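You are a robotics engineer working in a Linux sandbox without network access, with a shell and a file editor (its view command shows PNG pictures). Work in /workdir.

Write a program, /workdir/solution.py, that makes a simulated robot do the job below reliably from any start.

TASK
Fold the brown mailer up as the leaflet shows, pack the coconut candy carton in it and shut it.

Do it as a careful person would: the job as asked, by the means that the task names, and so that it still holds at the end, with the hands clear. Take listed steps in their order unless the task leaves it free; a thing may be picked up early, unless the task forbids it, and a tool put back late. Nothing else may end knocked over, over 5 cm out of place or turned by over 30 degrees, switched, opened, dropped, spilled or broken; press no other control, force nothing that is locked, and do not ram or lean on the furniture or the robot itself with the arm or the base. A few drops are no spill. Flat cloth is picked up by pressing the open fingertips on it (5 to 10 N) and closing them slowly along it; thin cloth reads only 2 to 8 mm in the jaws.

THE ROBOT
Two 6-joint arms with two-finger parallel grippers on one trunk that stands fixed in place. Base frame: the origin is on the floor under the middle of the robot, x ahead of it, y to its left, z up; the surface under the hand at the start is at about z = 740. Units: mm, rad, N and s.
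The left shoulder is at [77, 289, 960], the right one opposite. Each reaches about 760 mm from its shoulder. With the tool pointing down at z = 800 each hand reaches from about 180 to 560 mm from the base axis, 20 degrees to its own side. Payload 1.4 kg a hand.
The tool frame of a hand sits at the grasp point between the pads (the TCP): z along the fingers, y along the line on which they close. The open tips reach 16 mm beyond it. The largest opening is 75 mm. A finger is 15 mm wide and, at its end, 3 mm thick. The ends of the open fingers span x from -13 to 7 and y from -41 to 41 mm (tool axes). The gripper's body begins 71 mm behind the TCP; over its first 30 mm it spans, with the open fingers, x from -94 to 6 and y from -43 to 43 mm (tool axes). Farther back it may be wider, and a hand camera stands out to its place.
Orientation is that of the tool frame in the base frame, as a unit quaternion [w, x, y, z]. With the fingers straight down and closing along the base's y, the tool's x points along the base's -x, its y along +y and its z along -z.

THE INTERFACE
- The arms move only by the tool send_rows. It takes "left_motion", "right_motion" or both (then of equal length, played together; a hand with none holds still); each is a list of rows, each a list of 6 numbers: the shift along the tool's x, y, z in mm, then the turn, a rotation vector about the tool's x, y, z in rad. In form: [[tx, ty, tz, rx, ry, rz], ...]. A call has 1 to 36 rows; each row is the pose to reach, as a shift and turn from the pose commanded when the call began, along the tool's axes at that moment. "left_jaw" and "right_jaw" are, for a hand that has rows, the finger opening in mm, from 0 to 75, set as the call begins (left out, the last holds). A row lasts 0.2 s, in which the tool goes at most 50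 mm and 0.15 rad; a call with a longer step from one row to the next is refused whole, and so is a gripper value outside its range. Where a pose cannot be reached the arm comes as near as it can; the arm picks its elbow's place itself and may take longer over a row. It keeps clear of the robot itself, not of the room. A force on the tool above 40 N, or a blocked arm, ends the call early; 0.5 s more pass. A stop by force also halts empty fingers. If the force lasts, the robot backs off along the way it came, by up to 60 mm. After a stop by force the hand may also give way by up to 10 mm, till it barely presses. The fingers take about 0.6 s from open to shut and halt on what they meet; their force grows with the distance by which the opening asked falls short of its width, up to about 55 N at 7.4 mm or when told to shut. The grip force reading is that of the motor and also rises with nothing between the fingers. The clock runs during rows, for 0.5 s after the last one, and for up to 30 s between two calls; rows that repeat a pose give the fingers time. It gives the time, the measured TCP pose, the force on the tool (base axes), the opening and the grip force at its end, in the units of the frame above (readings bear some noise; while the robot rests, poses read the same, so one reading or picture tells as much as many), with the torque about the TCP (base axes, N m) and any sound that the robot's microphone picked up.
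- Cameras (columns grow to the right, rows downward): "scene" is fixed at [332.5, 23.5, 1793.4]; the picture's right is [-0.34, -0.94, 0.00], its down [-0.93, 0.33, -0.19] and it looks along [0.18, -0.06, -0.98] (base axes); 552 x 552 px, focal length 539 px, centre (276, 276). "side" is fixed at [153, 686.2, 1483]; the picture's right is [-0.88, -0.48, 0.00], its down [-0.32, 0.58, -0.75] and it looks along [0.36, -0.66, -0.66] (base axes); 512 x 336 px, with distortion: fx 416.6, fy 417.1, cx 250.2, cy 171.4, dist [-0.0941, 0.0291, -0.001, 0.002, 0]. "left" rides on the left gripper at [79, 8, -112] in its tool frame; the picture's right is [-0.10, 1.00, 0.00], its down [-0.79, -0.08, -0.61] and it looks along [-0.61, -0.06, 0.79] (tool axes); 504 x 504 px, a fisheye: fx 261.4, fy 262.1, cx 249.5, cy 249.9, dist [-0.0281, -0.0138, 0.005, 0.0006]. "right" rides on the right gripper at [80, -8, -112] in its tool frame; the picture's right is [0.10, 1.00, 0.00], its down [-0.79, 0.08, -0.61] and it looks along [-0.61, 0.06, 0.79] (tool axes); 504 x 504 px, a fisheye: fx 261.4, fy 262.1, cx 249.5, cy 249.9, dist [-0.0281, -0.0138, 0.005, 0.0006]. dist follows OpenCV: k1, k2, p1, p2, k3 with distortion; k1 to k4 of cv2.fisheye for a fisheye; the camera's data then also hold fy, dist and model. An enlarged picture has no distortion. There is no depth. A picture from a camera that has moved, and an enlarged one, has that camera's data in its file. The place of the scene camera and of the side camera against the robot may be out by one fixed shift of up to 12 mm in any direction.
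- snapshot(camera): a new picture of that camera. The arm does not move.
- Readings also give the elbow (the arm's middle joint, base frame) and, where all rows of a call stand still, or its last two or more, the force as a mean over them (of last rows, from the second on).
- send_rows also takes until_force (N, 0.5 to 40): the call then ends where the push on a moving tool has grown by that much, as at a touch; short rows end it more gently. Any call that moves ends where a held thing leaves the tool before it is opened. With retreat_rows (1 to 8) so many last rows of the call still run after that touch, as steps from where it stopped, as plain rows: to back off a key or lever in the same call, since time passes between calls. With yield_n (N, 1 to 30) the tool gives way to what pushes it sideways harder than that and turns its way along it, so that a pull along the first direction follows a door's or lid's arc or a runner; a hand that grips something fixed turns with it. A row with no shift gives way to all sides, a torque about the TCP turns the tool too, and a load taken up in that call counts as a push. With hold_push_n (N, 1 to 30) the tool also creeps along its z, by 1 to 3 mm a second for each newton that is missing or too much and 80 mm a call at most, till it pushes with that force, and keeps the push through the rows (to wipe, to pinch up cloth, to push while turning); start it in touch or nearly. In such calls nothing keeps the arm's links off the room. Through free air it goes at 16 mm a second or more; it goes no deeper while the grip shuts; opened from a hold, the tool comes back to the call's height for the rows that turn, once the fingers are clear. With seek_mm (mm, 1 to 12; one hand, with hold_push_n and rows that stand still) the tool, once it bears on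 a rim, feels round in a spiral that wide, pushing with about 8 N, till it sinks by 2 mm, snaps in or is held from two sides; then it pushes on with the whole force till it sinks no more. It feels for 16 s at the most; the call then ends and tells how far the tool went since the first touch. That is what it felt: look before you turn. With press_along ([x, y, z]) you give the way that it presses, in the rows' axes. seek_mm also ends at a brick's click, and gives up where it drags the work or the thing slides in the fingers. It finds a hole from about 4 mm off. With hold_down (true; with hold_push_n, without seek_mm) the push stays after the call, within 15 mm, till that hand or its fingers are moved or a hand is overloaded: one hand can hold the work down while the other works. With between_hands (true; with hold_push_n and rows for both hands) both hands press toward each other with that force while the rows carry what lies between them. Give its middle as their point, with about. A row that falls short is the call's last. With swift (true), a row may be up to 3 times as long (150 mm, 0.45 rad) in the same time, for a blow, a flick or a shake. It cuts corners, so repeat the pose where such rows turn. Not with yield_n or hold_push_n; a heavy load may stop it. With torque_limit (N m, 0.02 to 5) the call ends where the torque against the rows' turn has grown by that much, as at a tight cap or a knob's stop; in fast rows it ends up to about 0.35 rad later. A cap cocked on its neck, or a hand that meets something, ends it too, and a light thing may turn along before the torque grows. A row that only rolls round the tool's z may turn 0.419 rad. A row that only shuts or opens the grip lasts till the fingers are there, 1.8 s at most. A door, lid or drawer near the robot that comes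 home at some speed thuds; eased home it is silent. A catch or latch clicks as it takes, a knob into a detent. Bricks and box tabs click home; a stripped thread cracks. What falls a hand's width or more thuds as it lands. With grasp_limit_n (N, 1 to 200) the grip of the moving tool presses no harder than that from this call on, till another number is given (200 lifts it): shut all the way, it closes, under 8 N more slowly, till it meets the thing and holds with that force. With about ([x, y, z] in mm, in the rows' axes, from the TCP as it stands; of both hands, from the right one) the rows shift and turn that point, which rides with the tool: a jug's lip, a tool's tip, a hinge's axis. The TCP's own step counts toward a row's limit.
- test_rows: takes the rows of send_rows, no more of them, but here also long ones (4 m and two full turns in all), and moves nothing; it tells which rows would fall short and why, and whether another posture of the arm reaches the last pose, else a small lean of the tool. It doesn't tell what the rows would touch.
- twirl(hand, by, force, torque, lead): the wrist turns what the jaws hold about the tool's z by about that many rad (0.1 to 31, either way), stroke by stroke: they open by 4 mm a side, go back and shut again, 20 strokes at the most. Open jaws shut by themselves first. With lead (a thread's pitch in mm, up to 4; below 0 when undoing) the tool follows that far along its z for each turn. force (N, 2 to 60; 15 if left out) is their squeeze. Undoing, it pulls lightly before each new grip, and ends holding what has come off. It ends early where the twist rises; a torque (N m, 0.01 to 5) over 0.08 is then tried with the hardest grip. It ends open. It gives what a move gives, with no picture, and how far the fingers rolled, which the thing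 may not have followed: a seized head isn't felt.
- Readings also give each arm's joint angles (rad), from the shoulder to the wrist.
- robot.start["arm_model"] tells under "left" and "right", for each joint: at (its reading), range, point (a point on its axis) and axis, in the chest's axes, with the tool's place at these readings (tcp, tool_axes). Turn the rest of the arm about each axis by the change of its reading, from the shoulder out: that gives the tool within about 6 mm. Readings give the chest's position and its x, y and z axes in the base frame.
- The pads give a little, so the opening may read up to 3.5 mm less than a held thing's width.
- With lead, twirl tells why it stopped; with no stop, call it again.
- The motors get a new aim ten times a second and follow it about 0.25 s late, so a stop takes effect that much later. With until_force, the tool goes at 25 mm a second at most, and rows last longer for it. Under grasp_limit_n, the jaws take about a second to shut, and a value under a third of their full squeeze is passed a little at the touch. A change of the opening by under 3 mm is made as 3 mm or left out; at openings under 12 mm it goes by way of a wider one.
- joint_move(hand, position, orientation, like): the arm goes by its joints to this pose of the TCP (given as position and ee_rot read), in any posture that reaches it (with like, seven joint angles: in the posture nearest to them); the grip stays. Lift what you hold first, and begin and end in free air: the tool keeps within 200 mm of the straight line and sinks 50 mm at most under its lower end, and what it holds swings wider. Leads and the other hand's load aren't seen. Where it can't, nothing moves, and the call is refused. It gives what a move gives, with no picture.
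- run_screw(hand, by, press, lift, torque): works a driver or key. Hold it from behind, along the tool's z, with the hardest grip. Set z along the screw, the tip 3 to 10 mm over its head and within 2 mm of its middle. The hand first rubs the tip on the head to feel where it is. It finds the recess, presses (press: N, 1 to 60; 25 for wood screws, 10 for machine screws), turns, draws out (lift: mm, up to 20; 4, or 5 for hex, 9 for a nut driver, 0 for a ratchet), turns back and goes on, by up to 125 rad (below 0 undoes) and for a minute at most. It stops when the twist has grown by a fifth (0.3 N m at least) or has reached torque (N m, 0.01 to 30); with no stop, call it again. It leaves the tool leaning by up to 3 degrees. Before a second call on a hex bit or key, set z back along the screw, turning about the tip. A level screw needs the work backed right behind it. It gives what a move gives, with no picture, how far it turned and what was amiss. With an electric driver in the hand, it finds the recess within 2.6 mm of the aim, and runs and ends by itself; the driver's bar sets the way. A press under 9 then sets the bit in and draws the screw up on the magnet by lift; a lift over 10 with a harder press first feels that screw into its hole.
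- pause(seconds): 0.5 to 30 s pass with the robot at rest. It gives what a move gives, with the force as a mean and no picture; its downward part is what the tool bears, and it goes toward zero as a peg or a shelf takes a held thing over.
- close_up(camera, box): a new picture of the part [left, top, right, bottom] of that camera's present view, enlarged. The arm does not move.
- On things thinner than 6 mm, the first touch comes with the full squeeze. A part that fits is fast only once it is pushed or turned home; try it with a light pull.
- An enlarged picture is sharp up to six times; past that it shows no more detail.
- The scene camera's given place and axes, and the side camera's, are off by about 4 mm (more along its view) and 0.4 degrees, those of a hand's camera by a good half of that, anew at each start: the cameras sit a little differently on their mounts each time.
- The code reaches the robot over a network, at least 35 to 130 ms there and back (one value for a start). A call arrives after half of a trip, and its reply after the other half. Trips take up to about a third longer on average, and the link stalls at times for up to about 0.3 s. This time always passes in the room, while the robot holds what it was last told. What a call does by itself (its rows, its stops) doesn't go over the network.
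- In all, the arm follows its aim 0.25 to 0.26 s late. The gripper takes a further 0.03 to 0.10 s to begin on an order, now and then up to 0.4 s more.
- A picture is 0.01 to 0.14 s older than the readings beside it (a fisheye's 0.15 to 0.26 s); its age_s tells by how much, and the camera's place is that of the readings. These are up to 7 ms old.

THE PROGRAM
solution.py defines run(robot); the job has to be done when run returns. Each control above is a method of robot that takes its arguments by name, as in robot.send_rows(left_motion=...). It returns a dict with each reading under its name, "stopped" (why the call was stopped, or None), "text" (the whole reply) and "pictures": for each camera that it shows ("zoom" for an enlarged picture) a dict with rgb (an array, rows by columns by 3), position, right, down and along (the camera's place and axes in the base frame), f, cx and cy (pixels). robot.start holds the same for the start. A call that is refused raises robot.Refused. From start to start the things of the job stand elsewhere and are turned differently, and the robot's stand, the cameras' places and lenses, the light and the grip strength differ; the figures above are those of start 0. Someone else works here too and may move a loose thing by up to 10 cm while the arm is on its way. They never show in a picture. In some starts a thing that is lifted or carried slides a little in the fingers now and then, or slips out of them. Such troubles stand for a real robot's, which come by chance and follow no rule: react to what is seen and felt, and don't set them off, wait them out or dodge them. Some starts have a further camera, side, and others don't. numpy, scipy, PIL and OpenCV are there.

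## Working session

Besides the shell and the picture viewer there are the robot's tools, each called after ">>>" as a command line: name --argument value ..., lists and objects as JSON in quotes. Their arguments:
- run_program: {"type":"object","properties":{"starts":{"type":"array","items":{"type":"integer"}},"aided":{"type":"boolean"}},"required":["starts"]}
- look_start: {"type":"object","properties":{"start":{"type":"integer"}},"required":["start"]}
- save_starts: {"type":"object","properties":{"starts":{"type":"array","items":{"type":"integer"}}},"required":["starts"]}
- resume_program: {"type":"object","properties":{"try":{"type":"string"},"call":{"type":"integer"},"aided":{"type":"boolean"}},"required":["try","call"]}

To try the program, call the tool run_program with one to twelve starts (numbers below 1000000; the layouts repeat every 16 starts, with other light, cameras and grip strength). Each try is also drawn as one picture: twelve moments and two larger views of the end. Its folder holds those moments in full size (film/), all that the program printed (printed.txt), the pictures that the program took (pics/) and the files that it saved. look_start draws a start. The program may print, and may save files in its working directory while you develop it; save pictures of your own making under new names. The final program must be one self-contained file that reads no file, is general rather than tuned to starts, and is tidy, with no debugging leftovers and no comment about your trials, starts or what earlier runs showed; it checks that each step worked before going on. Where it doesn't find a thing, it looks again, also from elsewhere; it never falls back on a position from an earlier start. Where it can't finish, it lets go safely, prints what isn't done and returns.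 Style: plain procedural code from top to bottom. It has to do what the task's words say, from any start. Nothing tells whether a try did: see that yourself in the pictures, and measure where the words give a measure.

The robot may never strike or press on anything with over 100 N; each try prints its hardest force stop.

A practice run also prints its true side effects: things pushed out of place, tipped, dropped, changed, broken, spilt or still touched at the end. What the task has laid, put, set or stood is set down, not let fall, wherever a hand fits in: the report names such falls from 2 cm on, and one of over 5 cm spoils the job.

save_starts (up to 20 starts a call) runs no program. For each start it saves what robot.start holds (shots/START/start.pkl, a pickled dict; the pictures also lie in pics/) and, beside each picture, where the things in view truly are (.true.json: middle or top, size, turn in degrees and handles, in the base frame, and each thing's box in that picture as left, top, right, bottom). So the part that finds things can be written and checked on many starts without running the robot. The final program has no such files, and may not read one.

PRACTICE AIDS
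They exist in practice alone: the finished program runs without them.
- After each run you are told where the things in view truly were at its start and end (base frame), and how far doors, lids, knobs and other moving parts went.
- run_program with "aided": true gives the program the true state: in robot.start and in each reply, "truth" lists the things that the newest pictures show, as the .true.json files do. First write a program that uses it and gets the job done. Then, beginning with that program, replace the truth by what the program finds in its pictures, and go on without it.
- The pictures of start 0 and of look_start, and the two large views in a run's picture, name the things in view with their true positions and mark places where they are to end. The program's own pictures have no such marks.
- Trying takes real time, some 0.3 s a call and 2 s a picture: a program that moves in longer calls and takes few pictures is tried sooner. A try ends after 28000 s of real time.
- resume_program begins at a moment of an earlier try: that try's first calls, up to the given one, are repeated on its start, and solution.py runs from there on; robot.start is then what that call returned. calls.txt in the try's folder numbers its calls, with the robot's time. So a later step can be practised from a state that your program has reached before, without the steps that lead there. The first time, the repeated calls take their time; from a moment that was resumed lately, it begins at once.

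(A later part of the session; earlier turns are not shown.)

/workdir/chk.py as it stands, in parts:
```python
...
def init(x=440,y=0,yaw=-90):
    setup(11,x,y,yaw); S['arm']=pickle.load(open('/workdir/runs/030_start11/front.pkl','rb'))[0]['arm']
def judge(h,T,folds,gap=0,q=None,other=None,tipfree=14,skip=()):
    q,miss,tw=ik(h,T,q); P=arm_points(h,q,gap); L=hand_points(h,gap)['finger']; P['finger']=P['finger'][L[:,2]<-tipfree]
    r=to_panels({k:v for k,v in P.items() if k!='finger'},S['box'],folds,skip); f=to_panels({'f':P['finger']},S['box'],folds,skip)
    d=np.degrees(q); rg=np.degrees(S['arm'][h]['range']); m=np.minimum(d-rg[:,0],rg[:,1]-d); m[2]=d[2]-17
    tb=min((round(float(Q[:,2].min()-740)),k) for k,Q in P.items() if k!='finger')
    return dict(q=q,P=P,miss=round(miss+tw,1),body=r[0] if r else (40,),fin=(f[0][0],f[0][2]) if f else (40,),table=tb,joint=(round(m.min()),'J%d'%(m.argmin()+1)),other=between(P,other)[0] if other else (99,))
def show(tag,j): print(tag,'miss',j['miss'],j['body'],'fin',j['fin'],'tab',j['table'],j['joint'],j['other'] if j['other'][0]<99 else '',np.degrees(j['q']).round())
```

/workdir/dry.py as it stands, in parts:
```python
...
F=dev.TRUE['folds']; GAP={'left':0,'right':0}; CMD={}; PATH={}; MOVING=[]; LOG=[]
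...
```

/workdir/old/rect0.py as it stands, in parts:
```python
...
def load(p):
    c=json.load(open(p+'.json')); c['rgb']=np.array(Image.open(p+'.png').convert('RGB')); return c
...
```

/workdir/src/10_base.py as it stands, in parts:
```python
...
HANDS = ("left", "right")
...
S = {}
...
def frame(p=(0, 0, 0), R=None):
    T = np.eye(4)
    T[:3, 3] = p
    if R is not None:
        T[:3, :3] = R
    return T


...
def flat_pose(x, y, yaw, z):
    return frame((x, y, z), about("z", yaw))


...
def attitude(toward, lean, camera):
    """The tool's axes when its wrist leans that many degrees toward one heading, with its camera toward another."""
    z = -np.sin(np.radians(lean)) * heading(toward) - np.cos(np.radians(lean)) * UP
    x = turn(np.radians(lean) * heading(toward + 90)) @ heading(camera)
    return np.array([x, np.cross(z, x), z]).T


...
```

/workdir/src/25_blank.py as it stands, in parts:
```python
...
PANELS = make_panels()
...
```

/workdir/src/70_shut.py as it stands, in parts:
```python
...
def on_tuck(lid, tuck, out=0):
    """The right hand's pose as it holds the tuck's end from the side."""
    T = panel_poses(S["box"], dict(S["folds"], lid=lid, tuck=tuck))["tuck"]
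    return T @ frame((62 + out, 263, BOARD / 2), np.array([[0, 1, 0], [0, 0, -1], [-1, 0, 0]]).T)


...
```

```bash
cd /workdir; cat src/70_shut.py src/90_dev.py exp.py dry.py chk.py
```

```text
# ---------------------------------------------------------------- the lid

def fold_wing(hand, last):
    name, spot = hand + " wing", on_side(hand, 116, 162, -5)
    attitudes = np.array([(0, -8, 65, -98), (60, -8, 65, -98), (95, -20, 65, -110), (150, -42, 62, -132)])
    upright = S["folds"]["lid"]

    def station(degrees, force=0):
        S["folds"]["lid"] = upright + 1.8 * force * np.cos(np.radians(degrees))
        T = swung(name, degrees)
        R = sided(hand, *[np.interp(degrees, attitudes[:, 0], column) for column in attitudes.T[1:]])
        return on_box(carry(T, spot), R), box_push(force * T[:3, 2])

    A = station(-25)[0]
    glide(hand, shifted(A, hand, 50, -15, 30), shifted(A, hand, 35, 0, 5), A, jaw=0)
    settle(hand, 2)
    note("behind", hand)
    steps = np.linspace(-25, last, 17)[1:]
    work(hand, *[station(a, np.interp(a, [-10, 15, 60, 110], [0, 4.8, 4.2, 3])) for a in steps[:8]])
    note("half", hand)
    work(hand, *[station(a, np.interp(a, [-10, 15, 60, 110], [0, 4.8, 4.2, 3])) for a in steps[8:]])
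    note("pushed", hand)
    rest(4)
    note("held", hand)
    work(hand, *[station(a) for a in np.linspace(last, 0.59 * last - 25, 6)[1:]])
    glide(hand, shifted(aim(hand), hand, 60, 0, 30))


def on_tuck(lid, tuck, out=0):
    """The right hand's pose as it holds the tuck's end from the side."""
    T = panel_poses(S["box"], dict(S["folds"], lid=lid, tuck=tuck))["tuck"]
    return T @ frame((62 + out, 263, BOARD / 2), np.array([[0, 1, 0], [0, 0, -1], [-1, 0, 0]]).T)


def fold_tuck():
    lid = S["folds"]["lid"]
    glide("right", on_tuck(lid, 35, 110), on_tuck(lid, 0, 70), on_tuck(lid, 0, 40), jaw=50)
    settle("right", 2)
    glide("right", on_tuck(lid, 0), mm=15)
    settle("right", 1.5)
    glide("right", *[on_tuck(lid, 0)] * 4, jaw=0)
    note("gripped %.1f" % S["reply"]["right_finger_gap"], "right")
    work("right", *[on_tuck(lid, a) for a in np.linspace(0, 108, 15)[1:]])
    note("folded", "right")


def swing_lid():
    lid = S["folds"]["lid"]
    for a in np.linspace(lid, 48, 5)[1:]:
        glide("right", (on_tuck(a, 105), -np.interp(a, [12, 48], [6, 2.5]) * UP), degrees=5)
        note("swing %.0f" % a, "right")
    rest(3)
    T = aim("right")
    glide("right", T, T, on_tuck(40, 95, 45), on_tuck(35, 70, 90), jaw=14)


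import pickle, time
np.set_printoptions(suppress=True, precision=1, linewidth=170)
NAMES={'front wall':'front','back wall':'back','lid':'lid','tuck flap':'tuck','lid tuck':'tuck'}
for _h in HANDS: NAMES.update({_h+' front ear':_h+' front ear',_h+' back ear':_h+' back ear',_h+' outer wall':_h+' outer',_h+' wall top':_h+' top',_h+' inner wall':_h+' inner',_h+' lid wing':_h+' wing'})
TRUE={'folds':{}}
class Counting:
    def __init__(s,robot,n=0): s.r=robot; s.n=n; s.start=robot.start; s.Refused=robot.Refused; s.read(robot.start)
    def read(s,r):
        for t in r.get('truth',[]):
            if 'now' in t and t['name'].startswith('brown mailer'):
                k=t['name'][13:]; TRUE['folds'][NAMES.get(k,'tuck' if 'tuck' in k else k)]=t['now']
            elif t['name']=='brown mailer': TRUE['box']=t
            elif t['name']=='coconut candy carton': TRUE['carton']=t
    def __getattr__(s,k):
        def f(**a):
            s.n+=1; r=getattr(s.r,k)(**a); s.read(r)
            w=[l for l in r['text'].split('\n') if 'sound' in l.lower() or 'click' in l or 'thud' in l]
            if w: print('   HEARD',s.n,w)
            return r
        return f
def begin(robot,state=None):
    if state:
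        d,t,n,st=pickle.load(open(state,'rb')); S.update(d); TRUE.update(t); S['robot']=Counting(robot,n); S['robot'].start=st; S['reply']=robot.start; return
    S.update(robot=Counting(robot), reply=robot.start, arm={h: make_arm(robot.start, h) for h in HANDS}, sent={}, aim={}, lead={}, trim={}, push={h:NO_PUSH for h in HANDS})
    for h in HANDS: take_stock(h,angles(h))
def checkpoint(name):
    pickle.dump(({k:v for k,v in S.items() if k not in('robot','fit')},TRUE,S['robot'].n,S['robot'].start),open(name+'.pkl','wb')); print('== %s call %d t %.0f'%(name,S['robot'].n,S['reply']['time']))
def tool(z, x):
    z = np.array(z, float); z /= np.linalg.norm(z); x = np.array(x, float); x -= z * (x @ z); x /= np.linalg.norm(x)
    return np.array([x, np.cross(z, x), z]).T
def at(p, R, y=0):
    return S["box"] @ frame(p, R) @ frame((0, -y, 0))
def true_box():
    t = TRUE['box']; return flat_pose(t["centre"][0], t["centre"][1], t["yaw"], 740)
SEEN={}
def note(tag,*rest):
    if len(rest)!=1 or rest[0] not in HANDS: print(tag,*rest); return
    h=rest[0]; t=TRUE.get('box'); ch={k:round(v) for k,v in TRUE['folds'].items() if abs(v-SEEN.get(k,0))>0.9}; SEEN.update(ch)
    short=lambda k:k.replace('right ','R').replace('left ','L').replace('front ear','fe').replace('back ear','be')
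    b='%d,%d,%d %d'%(*t['centre'],t['yaw'])+(' tilt %d'%t['tilt'] if t['tilt'] else '') if t else ''
    if b==SEEN.get('box'): b=''
    else: SEEN['box']=b
    print(tag,h[0],'%.0f,%.0f,%.1f'%tuple(tip_on_box(h)),'F%.0f,%.0f,%.0f'%tuple(np.array(S["reply"][h+"_wrist_force"])@S["box"][:3,:3]),' '.join(f'{short(k)}={v}' for k,v in ch.items()),b)
def zoom(p=(0, 0, 30), mm=180, cam="scene"):
    c = S["robot"].start["pictures"][cam]
    P = carry(S["box"], p); u, v = project(c, camera_pose(c), P); r = mm * c["f"] / np.linalg.norm(P - c["position"])
    H, W = c["rgb"].shape[:2]
    return S["robot"].close_up(camera=cam, box=[int(max(0, u - r)), int(max(0, v - r)), int(min(W, u + r)), int(min(H, v + r))])["pictures"]["zoom"]
def lean(az,t):
    a,t=np.radians(az),np.radians(t);return np.array((-np.cos(a)*np.sin(t),-np.sin(a)*np.sin(t),-np.cos(t)))
def refresh(cam='scene'):
    S['robot'].snapshot(camera=cam); S['box']=true_box(); S['folds']=dict(TRUE['folds'])
def run(robot):
    begin(robot,'/workdir/runs/042_start11/tray.pkl'); F=TRUE['folds']; S['folds']=dict(F); G=flat_pose(440,0,-90,740)
    let_go('right'); stand_by('right'); refresh()
    C=flat_pose(649,-163,13,740); rel=frame((0,0,13),attitude(180,44,180)); T=C@rel
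    glide('right',raised(T,70),raised(T,35),jaw=75); settle('right',2); glide('right',T,mm=12); settle('right',2)
    glide('right',*[T]*6,jaw=0,grasp_limit_n=8); note('carton %.1f %.1f'%(S['reply']['right_finger_gap'],S['reply']['right_grip_force']),'right')
    P=S['box']@flat_pose(8,0,180,3)@rel; W=1.5*UP
    glide('right',(raised(T,90),W),(frame(S['box'][:3,3]+box_push((190,-20,110)),P[:3,:3]),W),(raised(P,90),W),(raised(P,12),W),mm=25); settle('right',2)
    glide('right',(P,-2*UP),mm=5); note('placed','right'); glide('right',P,P,P,raised(P,90),jaw=70,grasp_limit_n=200); print(TRUE.get('carton'))
    refresh(); grip_front('right'); move_box('right',G); glide('right',(aim('right'),-10*UP)); refresh(); note('held','right'); checkpoint('packed')
    fold_wing('left',148); refresh(); note('after','left')
    let_go('right'); stand_by('right'); refresh(); grip_front('left'); move_box('left',G); glide('left',(aim('left'),-10*UP)); refresh(); note('held','left')
    fold_wing('right',148); refresh(); note('after','right')
    glide('left',aim('left')); move_box('left',flat_pose(440,70,-90,740)); glide('left',(aim('left'),-10*UP)); refresh(); zoom(mm=200); checkpoint('wings')
    fold_tuck(); zoom(mm=250); let_go('left'); stand_by('left'); checkpoint('tuck')
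    swing_lid(); refresh(); note('after','right'); zoom(mm=200); checkpoint('swung')
"""dry run of exp.py: checks reach, arm-arm distance (commanded and aimed) and hand-panel distance. usage: dry.py [x y yaw]"""
import sys,types,geo,dev,numpy as np
G=dev.__dict__; S=dev.S; exec(open('/workdir/exp.py').read(),G)
F=dev.TRUE['folds']; GAP={'left':0,'right':0}; CMD={}; PATH={}; MOVING=[]; LOG=[]
class Fake:
    n=0
    def __init__(s,st): s.start=st
    def __getattr__(s,k): return lambda **a: S['reply']
def begin(robot,state=None):
    d,t,n,st=dev.pickle.load(open(state,'rb')); S.update(d); dev.TRUE['box']=t['box']; F.update({k:0 for k in dev.PANELS}); F.update(t['folds']); S['robot']=Fake(st); S['reply']=dict(S['reply'])
    if len(sys.argv)>3: S['box']=dev.flat_pose(*map(float,sys.argv[1:4]),740)
    for h in dev.HANDS: CMD[h]=S['aim'][h]; GAP[h]=S['reply'][h+'_finger_gap']
_wl=G['with_lead']
def with_lead(h,path,pushes): PATH[h]=path; return _wl(h,path,pushes)
def send(commands,jaws=None,**o):
    GAP.update(jaws or {}); n=max(len(c) for c in commands.values()); worst={}
    for i in sorted(set(list(range(0,n,2))+[n-1])):
        real={h:geo.arm_points(h,PATH[h][min(i,len(PATH[h])-1)] if h in commands else S['aim'][h],GAP[h]) for h in dev.HANDS}
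        for h in commands: CMD[h]=commands[h][min(i,len(commands[h])-1)]
        cmd={h:geo.arm_points(h,CMD[h],GAP[h]) for h in dev.HANDS}
        c=[('cmd',[b for b in geo.between(cmd['left'],cmd['right']) if 'cam' not in b and ('finger' not in b or 'wrist' in b)][0],22),('arms',geo.between(real['left'],real['right'])[0],20)]
        for h in commands:
            r=geo.to_panels({k:v for k,v in real[h].items() if k!='finger'},S['box'],F)
            if r: c.append((h,r[0],8))
            r=geo.to_panels({'finger':real[h]['finger']},S['box'],F)
            if r and '-f' in sys.argv: c.append((h+'f',r[0],3))
            c.append((h+' table',min((round(float(P[:,2].min()-740)),k) for k,P in real[h].items() if k!='finger'),12))
            q=np.degrees(PATH[h][min(i,len(PATH[h])-1)]); rg=np.degrees(S['arm'][h]['range']); m=np.minimum(q-rg[:,0],rg[:,1]-q); m[2]=q[2]-17
            c.append((h+' joint',(round(float(m.min())),'J%d'%(m.argmin()+1)),6))
        for k,v,lim in c:
            if v[0]<lim and (k not in worst or v<worst[k]): worst[k]=v
    S['rows']=S.get('rows',0)+n*.2+.7
    if worst:
        f=sys._getframe(1); names=[]
        while f and f.f_code.co_name!='<module>': names.append('%s:%d'%(f.f_code.co_name,f.f_lineno)); f=f.f_back
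        print('   !',names[-1],names[-2] if len(names)>2 else '',worst)
    for h in commands: S['reply'][h+'_joint angles']=np.insert(S['aim'][h],2,0); S['reply'][h+'_finger_gap']=GAP[h]
def jump(h,q): dev.take_stock(h,q); CMD[h]=q; S['reply'][h+'_joint angles']=np.insert(q,2,0)
def folded(fn,i):
    def f(*a,**k):
        r=fn(*a,**k); F[a[1]]=a[i]*.59; return r
    return f
def note(tag,*r):
    if tag.startswith('  short'): print(tag,*r)
def refresh(*a): S['folds']=F
G.update(begin=begin,with_lead=with_lead,send=send,jump=jump,refresh=refresh,zoom=lambda *a,**k:None,checkpoint=lambda n:print('==',n,round(S.get('rows',0))),note=note,FLEX=0,DRY=True)
G['pry_up']=folded(G['pry_up'],7); G['push_over']=folded(G['push_over'],5)
_sw=G['swung']
G['run'](None)
from geo import *
import geo,itertools
def init(x=440,y=0,yaw=-90):
    setup(11,x,y,yaw); S['arm']=pickle.load(open('/workdir/runs/030_start11/front.pkl','rb'))[0]['arm']
def judge(h,T,folds,gap=0,q=None,other=None,tipfree=14,skip=()):
    q,miss,tw=ik(h,T,q); P=arm_points(h,q,gap); L=hand_points(h,gap)['finger']; P['finger']=P['finger'][L[:,2]<-tipfree]
    r=to_panels({k:v for k,v in P.items() if k!='finger'},S['box'],folds,skip); f=to_panels({'f':P['finger']},S['box'],folds,skip)
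    d=np.degrees(q); rg=np.degrees(S['arm'][h]['range']); m=np.minimum(d-rg[:,0],rg[:,1]-d); m[2]=d[2]-17
    tb=min((round(float(Q[:,2].min()-740)),k) for k,Q in P.items() if k!='finger')
    return dict(q=q,P=P,miss=round(miss+tw,1),body=r[0] if r else (40,),fin=(f[0][0],f[0][2]) if f else (40,),table=tb,joint=(round(m.min()),'J%d'%(m.argmin()+1)),other=between(P,other)[0] if other else (99,))
def show(tag,j): print(tag,'miss',j['miss'],j['body'],'fin',j['fin'],'tab',j['table'],j['joint'],j['other'] if j['other'][0]<99 else '',np.degrees(j['q']).round())
```

```bash
cd /workdir; cat geo.py dev.py; python dry.py 2>&1 | tail -20
```

```text
from dev import *
from scipy.spatial import cKDTree
def _box(lo,hi,st=6):
    g=[np.linspace(a,b,max(2,int((b-a)/st)+2)) for a,b in zip(lo,hi)]
    P=np.stack(np.meshgrid(*g,indexing='ij'),-1).reshape(-1,3)
    return P[((P==lo)|(P==hi)).any(1)]
def _cyl(a,b,r,st=8):
    a,b=np.array(a,float),np.array(b,float);d=b-a;L=np.linalg.norm(d);d/=L;u=np.cross(d,[.3,.5,.8]);u/=np.linalg.norm(u);v=np.cross(d,u)
    return np.array([a+d*s+r*(u*np.cos(t)+v*np.sin(t)) for s in np.linspace(0,L,int(L/st)+2) for t in np.linspace(0,2*np.pi,int(6.3*r/st)+1)[:-1]])
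_H={}
def hand_points(hand,gap):
    k=(hand,round(gap))
    if k in _H: return _H[k]
    F=[]
    for h in list(range(0,30,3))+list(range(30,76,5)):
        lo=np.interp(h,[0,20,40,50,66,75],[-6,-24,-42,-52,-94,-94]); th=np.interp(h,[0,25,65,75],[3,7,21,21])
        for x in np.linspace(lo,6,int((6-lo)/5)+2):
            for s in (-1,1): F+=[(x,s*gap/2,-h),(x,s*min(gap/2+th,max(43,gap/2+min(th,8))),-h)]
    parts={'finger':np.array(F),'body':np.r_[_box((-94,-43,-117),(6,43,-75)),_cyl((-44,0,-117),(-44,0,-205),36)],
      'cam':np.r_[_box((68,8*SIDE[hand]-12,-142),(94,8*SIDE[hand]+12,-116)),_cyl((-10,0,-170),(79,8*SIDE[hand],-132),7)]}
    _H[k]=parts; return parts
def arm_points(hand,q,gap):
    A=S['arm'][hand];T=tip_pose(A,q);_,p,a=chain(A,q)
    out={k:carry(T,v) for k,v in hand_points(hand,gap).items()}
    out['wrist']=np.r_[_cyl(p[4]-a[4]*35,p[4]+a[4]*45,32),_cyl(p[3]-a[3]*38,p[3]+a[3]*38,34),_cyl(p[3],p[4],28)]
    out['fore']=_cyl(p[2],p[3],34,14)
    return out
def poly_dist(P,poly):
    a=poly;b=np.roll(poly,-1,0);d=b-a
    t=np.clip(((P[:,None]-a)*d).sum(-1)/((d*d).sum(-1)+1e-9),0,1);D=np.linalg.norm(P[:,None]-a-t[...,None]*d,axis=-1).min(1)
    y=P[:,1:2];x=P[:,0:1];c=((a[:,1]>y)!=(b[:,1]>y))&(x<a[:,0]+(y-a[:,1])*d[:,0]/(d[:,1]+1e-12))
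    return np.where(c.sum(1)%2,0,D)
def to_panels(parts,box,folds,skip=()):
    out=[]
    for n,T in panel_poses(box,folds).items():
        if n in skip: continue
        for k,P in parts.items():
            L=carry(inverse(T),P);dz=abs(L[:,2]-1.5);m=dz<40
            if m.any(): out.append((round(float((np.hypot(poly_dist(L[m,:2],PANELS[n][3]),dz[m])-1.5).min())),k,n))
    return sorted(out)
def between(A,B):
    return sorted((round(float(cKDTree(P).query(Q)[0].min())),k,l) for k,P in A.items() for l,Q in B.items())
def setup(i=11,x=420,y=0,yaw=0):
    st=start(i);S.update(reply=st,arm={h:make_arm(st,h) for h in HANDS},box=flat_pose(x,y,yaw,740))
def ik(h,T,q=None):
    best=None
    for q0 in ([q] if q is not None else [np.radians([-SIDE[h]*35,30,100,50,90,j]) for j in (0,-80,80)]):
        r=solve_arm(S['arm'][h],T,q0);r=solve_arm(S['arm'][h],T,r[0])
        if best is None or r[1]+r[2]<best[1]+best[2]-.05: best=r
    return best
def draw(scenes,views=((0,90),(0,0),(90,0)),size=330,scale=.55):
    ims=[]
    for arms,folds in scenes:
      for az,el in views:
        R=about('x',-(90-el))@about('z',az); im=np.full((size,size,3),255,np.uint8)
        px=lambda P:(np.array([size/2,size*(.5 if el>45 else .85)])+(carry(inverse(S['box']),P)@R.T)[:,:2]*(scale,-scale)).astype(np.int32)
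        for parts,col in zip(arms,((40,40,220),(20,150,20))):
            for P in parts.values():
                for u,v in px(P):
                    if 0<=u<size and 0<=v<size: im[v,u]=col
        for n,T in panel_poses(S['box'],folds).items():
            o=PANELS[n][3];cv2.polylines(im,[px(carry(T,np.c_[o,np.full(len(o),1.5)]))],True,(170,90,20),1)
        ims.append(im)
    return ims
import glob,json,pickle
from PIL import Image
for _f in sorted(glob.glob('/workdir/src/*.py')): exec(compile(open(_f).read(),_f,'exec'))
def start(i): return pickle.load(open(f'/workdir/shots/{i}/start.pkl','rb'))
def loadpic(p):
    c=json.load(open(p+'.json')); c['rgb']=np.array(Image.open(p+'.png').convert('RGB'))
    for k in ('position','right','down','along'): c[k]=np.array(c[k])
    return c
def sheet(ims,n,path='/workdir/v/a.png',size=None):
    if size: ims=[cv2.resize(i,(size,size*i.shape[0]//i.shape[1]),interpolation=cv2.INTER_AREA) for i in ims]
    h=max(i.shape[0] for i in ims);w=max(i.shape[1] for i in ims)
    W=np.zeros((h*((len(ims)+n-1)//n),w*n,3),np.uint8)
    for k,i in enumerate(ims): W[k//n*h:k//n*h+i.shape[0],k%n*w:k%n*w+i.shape[1]]=i
    Image.fromarray(W).save(path)
   ! run:9  {'right': (-1, 'wrist', 'tuck')}
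   ! run:9  {'right': (-1, 'wrist', 'tuck')}
None
== packed 25
   ! run:12 grip_front:115 {'left': (5, 'body', 'tuck')}
== wings 61
Traceback (most recent call last):
  File "/workdir/dry.py", line 49, in <module>
    G['run'](None)
    ~~~~~~~~^^^^^^
  File "<string>", line 15, in run
  File "/workdir/src/70_shut.py", line 39, in fold_tuck
    glide("right", on_tuck(lid, 35, 110), on_tuck(lid, 0, 70), on_tuck(lid, 0, 40), jaw=50)
    ~~~~~^^^^^^^^^^^^^^^^^^^^^^^^^^^^^^^^^^^^^^^^^^^^^^^^^^^^^^^^^^^^^^^^^^^^^^^^^^^^^^^^^^
  File "/workdir/src/20_move.py", line 126, in glide
    send({hand: with_lead(hand, *course(hand, stations, mm, degrees))}, None if jaw is None else {hand: jaw}, **options)
                                 ~~~~~~^^^^^^^^^^^^^^^^^^^^^^^^^^^^^
  File "/workdir/src/20_move.py", line 116, in course
    raise Failed(f"the {hand} hand cannot reach {blend(A, B, k / n)[:3, 3].round()}")
dev.Failed: the right hand cannot reach [ 486. -102.  940.]
```

```bash
cd /workdir; cat src/30_see.py src/40_calib.py src/55_place.py; cat old/exp_030.py; cat exp_walls.py
```

```text
# ---------------------------------------------------------------- pictures

def camera_pose(picture):
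    axes = np.array([picture["right"], picture["down"], picture["along"]]).T
    return frame(picture["position"], Rotation.from_matrix(axes).as_matrix())


def project(picture, T, points):
    """Pixels (column, row) of points, for a camera at pose T."""
    d = (points - T[:3, 3]) @ T[:3, :3]
    if picture.get("model") == "fisheye":
        r = np.hypot(d[..., 0], d[..., 1]) + 1e-9
        a, k = np.arctan2(r, d[..., 2]), picture["dist"]
        s = a * (1 + a ** 2 * (k[0] + a ** 2 * (k[1] + a ** 2 * (k[2] + a ** 2 * k[3])))) / r
        x, y = d[..., 0] * s, d[..., 1] * s
    else:
        z = np.maximum(d[..., 2], 1e-3)
        x, y = d[..., 0] / z, d[..., 1] / z
        if picture.get("model") == "radial":
            k1, k2, p1, p2, k3 = picture["dist"]
            r2 = np.minimum(x * x + y * y, 2.0)
            s = 1 + r2 * (k1 + r2 * (k2 + r2 * k3))
            x, y = x * s + 2 * p1 * x * y + p2 * (r2 + 2 * x * x), y * s + p1 * (r2 + 2 * y * y) + 2 * p2 * x * y
    return np.stack([picture["cx"] + picture["f"] * x, picture["cy"] + picture.get("fy", picture["f"]) * y], -1) - 0.5


def sample(image, pixels):
    return ndimage.map_coordinates(image, [pixels[..., 1], pixels[..., 0]], order=1, mode="nearest")


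def redness(picture):
    """Above zero on brown board, below on the green table."""
    rgb = cv2.GaussianBlur(picture["rgb"].astype(np.float32), (0, 0), 0.6)
    return (rgb[..., 0] - rgb[..., 1]) / (rgb.sum(-1) + 30)


def find_edges(picture, red, T, points, outward, reach):
    """Search across projected edges for the step from board to table. Gives where found, the normals, and which."""
    pixels = project(picture, T, points)
    way = project(picture, T, points + np.cross([0, 0, 1], outward)) - pixels
    normal = np.stack([way[:, 1], -way[:, 0]], 1) / (np.linalg.norm(way, axis=1)[:, None] + 1e-9)
    normal *= np.sign(np.sum(normal * (project(picture, T, points + outward) - pixels), 1))[:, None]
    steps = np.arange(-reach - 3, reach + 3.01, 0.5)
    v = sample(red, pixels[:, None] + normal[:, None] * steps[None, :, None])
    drop = v[:, 2:-6] - v[:, 6:-2]
    best = np.where((v[:, :-8] > 0.02) & (v[:, 8:] < -0.03), drop, 0)
    i, k = np.arange(len(v)), best.argmax(1)
    inside = ((pixels > 3) & (pixels < np.array(red.shape[::-1]) - 4)).all(1)
    found = (best[i, k] > 0.05) & inside & (k > 0) & (k < best.shape[1] - 1)
    k = np.clip(k, 1, best.shape[1] - 2)
    a, b, c = drop[i, k - 1], drop[i, k], drop[i, k + 1]
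    at = steps[4:-4][k] + 0.5 * np.clip(0.5 * (a - c) / np.minimum(a - 2 * b + c, -1e-9), -1, 1)
    return pixels + normal * (at[:, None] - 0.33), normal, found


def nudged(T, x):
    return frame(T[:3, 3] + x[:3], turn(x[3:] / 200) @ T[:3, :3])


def fit_camera(picture, T, reaches):
    """The camera's pose in the frame of the flat blank, from a guess T, and how firmly the picture fixes it."""
    flat, ways = along_edges(OUTLINE, 4)
    outward = np.c_[ways[:, 1], -ways[:, 0], np.zeros(len(ways))]
    points = np.c_[flat, np.full(len(flat), BOARD / 2)] + 0.45 * outward
    red, x = redness(picture), np.zeros(6)
    for reach in reaches:
        seen, normal, found = find_edges(picture, red, nudged(T, x), points, outward, reach)

        def misses(v):
            across = np.sum((project(picture, nudged(T, v), points[found]) - seen[found]) * normal[found], 1)
            return np.r_[across, v * (0.1 if reach > 10 else 0.005)]

        fit = least_squares(misses, x, loss="cauchy", f_scale=max(0.5, reach / 5))
        x = fit.x
    good = int(np.sum(np.abs(fit.fun[:-6]) < 0.7))
    if good < 50 or good < 0.75 * found.sum():
        return None
    spread = 0.6 ** 2 * np.linalg.inv(fit.jac.T @ fit.jac) + np.diag([0.35, 0.35, 0.35, 0.3, 0.3, 0.3]) ** 2
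    return nudged(T, x), np.linalg.cholesky(np.linalg.inv(spread)).T


FINGERTIPS = np.array([[5.0, -39, 0], [5.0, 39, 0]])


def find_fingertips(pictures, camera):
    """The pixels of the open fingers' tips, which stand dark against whatever the hand has looked at."""
    bright = np.max([cv2.GaussianBlur(p["rgb"].max(-1).astype(np.float32), (0, 0), 0.5) for p in pictures], 0)
    out = []
    for u, v in project(pictures[0], camera, FINGERTIPS):
        du, dv = np.meshgrid(np.arange(-12, 12, 0.25), np.arange(-12, 14, 0.25))
        patch = sample(bright, np.stack([u + du, v + dv], -1))
        dark = patch < (np.percentile(patch, 3) + np.median(patch[:12])) / 2
        top = int(np.argmax(dark.sum(1) >= 6))
        out.append((u + du[top:top + 8][dark[top:top + 8]].mean(), v + dv[top, 0]))
    return np.array(out)


# ---------------------------------------------------------------- calibration of the arms

ERRORS = np.r_[np.full(6, np.radians(2.0)), np.radians([0.1, 0.15, 0.3]), 3, 3, 3, np.radians([0.7, 0.7, 0.3]),
               3, 2, 3, np.radians([0.5, 0.5, 1.0]), 2, 2, 2, np.radians([0.25, 0.25, 0.25])]
PLAY = np.radians(0.14)


def with_errors(arm, x):
    """The arm as it would be with these errors of its joints, its foot, its hand and its camera's mount."""
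    e, foot = x * ERRORS, frame(arm["point"][0])
    return dict(arm, offset=e[:6], sag=e[6:9], foot=foot @ frame(e[9:12], turn(e[12:15])) @ inverse(foot),
                tip=arm["tip"] @ frame(e[15:18], turn(e[18:21])), camera=arm["camera"] @ frame(e[21:24], turn(e[24:27])))


def calibrate(views, tips, blank):
    """Fit both arms' errors and the blank's pose to the hand cameras' views of the flat blank."""
    plain = {h: make_arm(S["robot"].start, h) for h in HANDS}
    n = len(ERRORS)

    def blank_at(x):
        return blank @ flat_pose(x[-4], x[-3], x[-2] / 4, x[-1] / 10)

    def misses_of(hand, x):
        own = x[:n] if hand == "left" else x[n:2 * n]
        arm, B, out = with_errors(plain[hand], own), inverse(blank_at(x)), [own]
        for q, came, T, weight in views[hand]:
            C = B @ tip_pose(arm, q - PLAY * came) @ arm["camera"]
            out.append(weight @ np.r_[C[:3, 3] - T[:3, 3], 200 * unturn(C[:3, :3] @ T[:3, :3].T)])
        picture, pixels = tips[hand]
        out.append((project(picture, arm["camera"], FINGERTIPS) - pixels).ravel() / 0.5)
        return np.concatenate(out)

    fit = least_squares(lambda x: np.concatenate([misses_of(h, x) for h in HANDS] + [x[-4:] / 15]),
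                        np.zeros(2 * n + 4), loss="soft_l1", f_scale=2.5, max_nfev=15)
    for i, hand in enumerate(HANDS):
        S["arm"][hand] = with_errors(plain[hand], fit.x[i * n:(i + 1) * n])
    S["fit"] = fit
    return blank_at(fit.x)


# ---------------------------------------------------------------- laying the blank where both hands can work on it

BLANK_MIDDLE = np.array([0, 70, BOARD])
SPOTS = np.array([(s * x, y, BOARD) for s in (-1, 1) for x, y in (
    (0, 255), (45, 255), (105, 187), (117, 85), (185, 28), (185, -28), (117, -85), (50, -88))], float)


def toward_shoulder(hand, p):
    d = S["arm"][hand]["point"][0] - p
    return np.degrees(np.arctan2(d[1], d[0]))


def easy_pose(hand, p, lean=25):
    """A pose with the fingertips at p and the wrist leaning toward the arm's own shoulder."""
    toward = toward_shoulder(hand, p)
    return frame(p, attitude(toward, lean, toward + SIDE[hand] * 60))


def reaches(hand, T):
    toward = toward_shoulder(hand, T[:3, 3])
    q, miss, twist = solve_arm(S["arm"][hand], T, np.radians([wrap(toward + 180), 40, 95, 35, 90, 0]))
    return miss < 1 and twist < 2 and q[2] > np.radians(35)


def slide_blank(goal):
    """One stroke of pressed fingertips that takes the flat blank toward the goal."""
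    start, end = carry(S["box"], BLANK_MIDDLE), carry(goal, BLANK_MIDDLE)
    far = np.linalg.norm(end - start) > 90
    twist = 0 if far else np.clip(wrap(yaw_of(goal) - yaw_of(S["box"])), -45, 45)

    def way(spot):
        arm = carry(S["box"], spot) - start
        return np.array([start + (end - start) * s + about("z", twist * s) @ arm for s in np.linspace(0, 1.1, 12)])

    ways = {}
    if far:
        hand = "left" if start[1] > 0 else "right"
        ways[hand] = way((0, 40, BOARD))
    for hand in () if far else HANDS:
        for w in sorted((way(spot) for spot in SPOTS), key=lambda w: -SIDE[hand] * w[:, 1].mean()):
            if w[:, 0].min() > max(S["edge"] + 12, 270) and all(reaches(hand, easy_pose(hand, p)) for p in w[[0, -1]]):
                ways[hand] = w
                break
    poses = {h: [easy_pose(h, p) for p in w] for h, w in ways.items()}
    drags = {h: 3 * np.gradient(w, axis=0) / (np.linalg.norm(np.gradient(w, axis=0), axis=1)[:, None] + 0.1) for h, w in ways.items()}
    glide_both({h: [raised(p[0], 22), raised(p[0], 6)] for h, p in poses.items()}, {h: 0 for h in poses})
    glide_both({h: [raised(p[0], 3), p[0], (p[0], -5 * UP)] + [(T, d - 5 * UP) for T, d in zip(p, drags[h])]
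                + [(p[-1], drags[h][-1] - 5 * UP)] * 2 + [p[-1], raised(p[-1], 22)] for h, p in poses.items()})
def refresh():
    S['robot'].snapshot(camera='scene'); S['box']=true_box()
def run(robot):
    begin(robot,'/workdir/runs/028_start11/pried.pkl'); F=TRUE['folds']; H=aim('left')
    RL=attitude(90,60,180); RR=attitude(-90,15,180)
    glide('left',H,raised(H,50),on_box((-25,310,70),RL),on_box((-25,310,22),RL)); refresh()
    a=F['front']; spot=lambda a,z: on_box(carry(swung('front',a),(-25,-101,z)),RR)
    glide('right',raised(aim('right'),25),spot(a,20),jaw=0); settle('right',2)
    glide('right',*[spot(b,4) for b in np.linspace(a,0,4)],(spot(0,4),-5*UP),mm=8); note('seesaw','right')
    glide('left',on_box((-25,258,20),RL)); settle('left',2); zoom(cam='side',mm=300)
    H=on_box((-25,-30,4),attitude(-90,46,180))
    glide('right',*[spot(b,4) for b in np.linspace(0,a,4)],spot(a,30),mm=10);  note('down','right')
    glide('right',raised(H,45)); press_on('right',H,20); refresh(); note('hold','right'); zoom(cam='side',mm=300); checkpoint('under')
    if F['back']<2 and 'DRY' not in globals(): return
    push_over('left','back',(-25,258),lambda a:np.interp(a,[60,120],[60,45]),6,122,1)
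    refresh(); note('after','left'); zoom(cam='side',mm=300)
    a=F['back']; RL=attitude(90,65,180)
    glide('left',on_box(carry(swung('back',a),(-25,200,-35)),RL),on_box(carry(swung('back',a),(-25,108,-18)),RL)); settle('left',2)
    push_over('left','back',(-25,108),lambda a:np.interp(a,[80,148],[65,25]),a-8,148,1)
    refresh(); note('after','left'); zoom(cam='side',mm=300); checkpoint('back')
    H=on_box((-32,12,4),attitude(180,8,180)); RR=attitude(-90,58,180); RL=attitude(130,20,200); a=F['front']
    glide('right',aim('right'),raised(aim('right'),45),on_box((-25,-140,60),RR),on_box((-25,-135,16),RR))
    glide('left',on_box((-120,140,185),RL),on_box((-120,-12,185),RL),raised(H,130),raised(H,25)); press_on('left',H,12); refresh(); note('hold','left')
    glide('right',on_box(carry(swung('front',a-12),(-25,-107,-3)),RR)); settle('right',2); note('behind','right')
    push_over('right','front',(-25,-107),lambda a:np.interp(a,[40,90],[58,68]),a-12,148,1)
    refresh(); note('after','right'); zoom(cam='side',mm=300);checkpoint('front')
def refresh():
    S['robot'].snapshot(camera='scene'); S['box']=true_box()
def run(robot):
    begin(robot,'/workdir/runs/017_start11/placed.pkl'); F=TRUE['folds']
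    H=on_box((-25,-15,4),attitude(105,35,190))
    glide_both({'right':[on_box((-25,-135,50),attitude(-90,15,180))],'left':[raised(H,25)]})
    press_on('left',H,20); note('hold','left'); refresh()
    pry_up('right','front',(-25,-116),-90,180,5,42)
    RL=attitude(90,60,180); RR=attitude(-90,15,180)
    glide('left',H,raised(H,50),on_box((-25,310,70),RL),on_box((-25,310,22),RL)); refresh(); note('clear','left')
    a=F['front']; spot=lambda a,z: on_box(carry(swung('front',a),(-25,-101,z)),RR)
    glide('right',raised(aim('right'),25),spot(a,20),jaw=0); settle('right',2)
    glide('right',*[spot(b,4) for b in np.linspace(a,0,4)],(spot(0,4),-5*UP),mm=8); note('seesaw','right')
    glide('left',on_box((-25,258,20),RL)); settle('left',2); zoom(cam='side',mm=300)
    H=on_box((-25,18,4),attitude(-90,40,180))
    glide('right',*[spot(b,4) for b in np.linspace(0,a,4)],spot(a,30),mm=10);  note('down','right'); zoom(cam='side',mm=300)
    glide('right',raised(H,35)); press_on('right',H,10); refresh(); note('hold','right'); checkpoint('under')
    push_over('left','back',(-25,258),RL,6,108,1.4)
    refresh(); note('after','left'); zoom(cam='side',mm=300);checkpoint('back')
    F['back']=min(F['back'],88); H=on_box((-25,0,4),attitude(130,0,180)); RR=attitude(-90,62,180)
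    glide('right',aim('right'),raised(aim('right'),40),on_box((-25,-140,60),RR),on_box((-25,-130,8),RR))
    RL=attitude(130,20,200); glide('left',on_box((-120,130,185),RL),on_box((-120,-12,185),RL),raised(H,130),raised(H,25)); press_on('left',H,15); refresh(); note('hold','left')
    a=F['front']; glide('right',on_box(carry(swung('front',a-12),(-25,-107,-3)),RR)); settle('right',2); note('behind','right')
    push_over('right','front',(-25,-107),RR,a-12,101,5.8)
    refresh(); note('after','right'); zoom(cam='side',mm=300);checkpoint('front')
```

```bash
cd /workdir; sed -i 's/flat_pose(8,0,180,3)/flat_pose(18,-12,180,3)/' exp.py; cat > /tmp/t.py <<'E'
import sys; sys.path.insert(0,'/workdir')
from chk import *
for (x,y,yaw) in ((440,70,-90),(440,0,-90),(440,70,-110),(420,100,-110),(440,120,-90)):
  init(x,y,yaw); F={k:0 for k in PANELS}; F.update({'front':90,'back':90,'left wing':85,'right wing':85})
  for h in HANDS: F.update({h+' outer':90,h+' top':90,h+' inner':90,h+' front ear':90,h+' back ear':90})
  S['folds']=F; print(x,y,yaw)
  for lid,t,o in ((0,35,110),(0,0,40),(0,0,0),(0,50,0),(0,108,0),(48,105,0)):
    show('%d %d %d'%(lid,t,o),judge('right',on_tuck(lid,t,o),dict(F,lid=lid,tuck=t),20,skip=('tuck',)))
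E
python /tmp/t.py; python dry.py 2>&1 | head -5
```

```text
440 70 -90
0 35 110 miss 14.1 (161, 'body', 'right top') fin (103, 'lid') tab (98, 'body') (3, 'J5')  [  2.  48. 104. -32.   5. 115.]
0 0 40 miss 11.9 (96, 'body', 'lid') fin (38, 'lid') tab (110, 'body') (3, 'J5')  [ 10.  50.  91.   1.   5. 115.]
0 0 0 miss 13.6 (58, 'body', 'lid') fin (10, 'lid') tab (119, 'body') (3, 'J6')  [ 15.  56.  75.  23.   7. 115.]
0 50 0 miss 4.3 (55, 'body', 'lid') fin (5, 'right wing') tab (107, 'body') (3, 'J6')  [ 15.  51. 100. -46.  15. 115.]
0 108 0 miss 0.0 (53, 'body', 'lid') fin (-1, 'right wing') tab (116, 'cam') (14, 'J5')  [ 16.  54. 101. -66.  16.  73.]
48 105 0 miss 0.5 (47, 'body', 'right top') fin (-1, 'right wing') tab (13, 'cam') (3, 'J4')  [ 19.  51. 124. -85.  20.  28.]
440 0 -90
0 35 110 miss 6.6 (166, 'body', 'lid') fin (107, 'lid') tab (104, 'body') (3, 'J5')  [-8. 60. 69. 85.  5. 21.]
0 0 40 miss 18.5 (96, 'body', 'lid') fin (38, 'lid') tab (112, 'body') (3, 'J5')  [  2.  44. 102.  -0.   5. 115.]
0 0 0 miss 10.3 (56, 'body', 'lid') fin (10, 'lid') tab (109, 'body') (3, 'J5')  [  7.  47.  97.  -2.   5. 115.]
0 50 0 miss 2.0 (54, 'body', 'lid') fin (4, 'right wing') tab (104, 'body') (3, 'J6')  [  7.  50. 105. -49.   7. 115.]
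0 108 0 miss 0.0 (54, 'body', 'lid') fin (-1, 'right wing') tab (116, 'cam') (5, 'J5')  [  7.  53. 105. -70.   7.  74.]
48 105 0 miss 1.0 (45, 'body', 'right top') fin (-1, 'right wing') tab (12, 'cam') (3, 'J4')  [  9.  50. 129. -85.   9.  29.]
440 70 -110
0 35 110 miss 10.8 (165, 'body', 'lid') fin (105, 'lid') tab (112, 'body') (3, 'J6')  [  1.  29. 135. -45.  18. 115.]
0 0 40 miss 26.8 (98, 'body', 'lid') fin (39, 'lid') tab (126, 'body') (3, 'J6')  [  9.  39. 103.  10.  13. 115.]
0 0 0 miss 30.7 (64, 'body', 'lid') fin (13, 'lid') tab (128, 'body') (3, 'J6')  [ 13.  44.  93.  15.  15. 115.]
0 50 0 miss 9.5 (56, 'body', 'lid') fin (7, 'lid') tab (116, 'body') (3, 'J6')  [ 17.  38. 124. -60.  36. 115.]
0 108 0 miss 0.0 (53, 'body', 'lid') fin (-1, 'right wing') tab (116, 'cam') (8, 'J4')  [ 18.  44. 126. -80.  38.  73.]
48 105 0 miss 5.5 (51, 'body', 'lid') fin (-1, 'lid') tab (26, 'cam') (3, 'J4')  [ 28.  40. 141. -85.  47.  23.]
420 100 -110
0 35 110 miss 13.3 (164, 'body', 'lid') fin (105, 'lid') tab (115, 'body') (3, 'J6')  [  6.  26. 138. -46.  23. 115.]
0 0 40 miss 30.7 (99, 'body', 'lid') fin (40, 'lid') tab (128, 'body') (3, 'J6')  [ 13.  38. 104.  10.  15. 115.]
0 0 0 miss 34.4 (65, 'body', 'lid') fin (14, 'lid') tab (130, 'body') (3, 'J6')  [ 18.  43.  93.  14.  17. 115.]
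0 50 0 miss 10.6 (56, 'body', 'lid') fin (7, 'lid') tab (118, 'body') (3, 'J6')  [ 22.  37. 126. -62.  41. 115.]
0 108 0 miss 0.0 (53, 'body', 'lid') fin (-1, 'right wing') tab (116, 'cam') (7, 'J4')  [ 23.  43. 128. -81.  43.  73.]
48 105 0 miss 5.9 (51, 'body', 'lid') fin (-1, 'lid') tab (27, 'cam') (3, 'J4')  [ 35.  40. 141. -85.  54.  24.]
440 120 -90
0 35 110 miss 4.2 (164, 'body', 'lid') fin (105, 'lid') tab (103, 'body') (3, 'J6')  [  8.  48. 101. -29.   7. 115.]
0 0 40 miss 14.6 (97, 'body', 'lid') fin (38, 'lid') tab (120, 'body') (3, 'J6')  [ 16.  57.  73.  24.   7. 115.]
0 0 0 miss 18.4 (59, 'body', 'lid') fin (10, 'lid') tab (122, 'body') (3, 'J6')  [ 20.  62.  62.  30.   9. 115.]
0 50 0 miss 5.8 (55, 'body', 'lid') fin (6, 'right wing') tab (110, 'body') (3, 'J6')  [ 21.  53.  94. -43.  20. 115.]
0 108 0 miss 0.0 (53, 'body', 'lid') fin (-1, 'right wing') tab (116, 'cam') (20, 'J5')  [ 21.  56.  95. -63.  22.  73.]
48 105 0 miss 0.0 (48, 'body', 'right top') fin (-1, 'right wing') tab (15, 'cam') (5, 'J4')  [ 26.  52. 119. -83.  26.  28.]
   ! run:8  {'right': (2, 'wrist', 'tuck')}
   ! run:9  {'right': (2, 'wrist', 'tuck')}
   ! run:9  {'right': (2, 'wrist', 'tuck')}
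None
== packed 25
```

```bash
cd /workdir; cat > /tmp/t.py <<'E'
import sys; sys.path.insert(0,'/workdir')
from chk import *
d,t,n,st=pickle.load(open('/workdir/runs/042_start11/tray.pkl','rb')); print(t['folds'],t['box'],t.get('carton'))
init(440,0,-90); F=dict(t['folds']); S['folds']=F
for ln,cam in ((44,180),(50,180),(30,180),(15,180),(0,180),(5,0)):
  for X,Y in ((18,-12),(18,-22)):
    show('%d %d %d %d'%(ln,cam,X,Y),judge('right',S['box']@flat_pose(X,Y,180,3)@frame((0,0,13),attitude(180,ln,cam)),F,70))
E
python /tmp/t.py
```

```text
{'right front ear': 89.5, 'left front ear': 89.5, 'right top': 89.1, 'right inner': 90.2, 'left outer': 89.6, 'right outer': 89.5, 'left top': 94.8, 'left inner': 84.8, 'front': 89.9, 'left back ear': 89.5, 'right back ear': 89.5, 'back': 89.3, 'left wing': -1.4, 'right wing': 0.4, 'lid': -1.0, 'tuck': 1.3} {'name': 'brown mailer', 'centre': [439.0, -3.0, 742.0], 'size': [186.0, 118.0, 3.0], 'yaw': -90.0, 'tilt': 0, 'foot_top_z': [740.0, 743.0]} {'name': 'coconut candy carton', 'centre': [649.0, -163.0, 756.0], 'size': [110.0, 52.0, 32.0], 'yaw': 13.0, 'tilt': 0, 'foot_top_z': [740.0, 772.0]}
44 180 18 -12 miss 0.0 (3, 'wrist', 'tuck') fin (3, 'front') tab (34, 'cam') (49, 'J5')  [ 27.  42. 104.  10.  51. -55.]
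44 180 18 -22 miss 0.0 (6, 'body', 'front') fin (1, 'front') tab (34, 'cam') (50, 'J5')  [ 28.  40. 107.   8.  52. -54.]
50 180 18 -12 miss 0.0 (3, 'body', 'front') fin (3, 'front') tab (19, 'cam') (44, 'J5')  [ 25.  42. 108.   3.  46. -54.]
50 180 18 -22 miss 0.0 (0, 'body', 'front') fin (1, 'front') tab (19, 'cam') (44, 'J5')  [ 25.  41. 111.   1.  46. -53.]
30 180 18 -12 miss 0.0 (-1, 'wrist', 'tuck') fin (3, 'front') tab (69, 'cam') (62, 'J5')  [ 32.  44.  94.  25.  64. -54.]
30 180 18 -22 miss 0.0 (6, 'wrist', 'tuck') fin (1, 'front') tab (69, 'cam') (63, 'J5')  [ 33.  42.  97.  23.  65. -54.]
15 180 18 -12 miss 0.0 (-1, 'wrist', 'tuck') fin (3, 'front') tab (87, 'body') (48, 'J4')  [ 37.  50.  81.  40.  78. -52.]
15 180 18 -22 miss 0.0 (7, 'wrist', 'tuck') fin (1, 'front') tab (87, 'body') (49, 'J4')  [ 38.  48.  84.  39.  78. -51.]
0 180 18 -12 miss 0.0 (-1, 'wrist', 'tuck') fin (3, 'front') tab (91, 'body') (30, 'J4')  [ 41.  60.  61.  58.  89. -49.]
0 180 18 -22 miss 0.0 (8, 'wrist', 'tuck') fin (1, 'front') tab (91, 'body') (32, 'J4')  [ 42.  58.  65.  56.  89. -48.]
5 0 18 -12 miss 5.7 (-1, 'wrist', 'lid') fin (2, 'right inner') tab (79, 'body') (3, 'J6')  [ 30.  48.  87.  43.  83. 115.]
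5 0 18 -22 miss 6.3 (-1, 'wrist', 'lid') fin (-1, 'front') tab (79, 'body') (3, 'J6')  [ 30.  46.  90.  42.  83. 115.]
```

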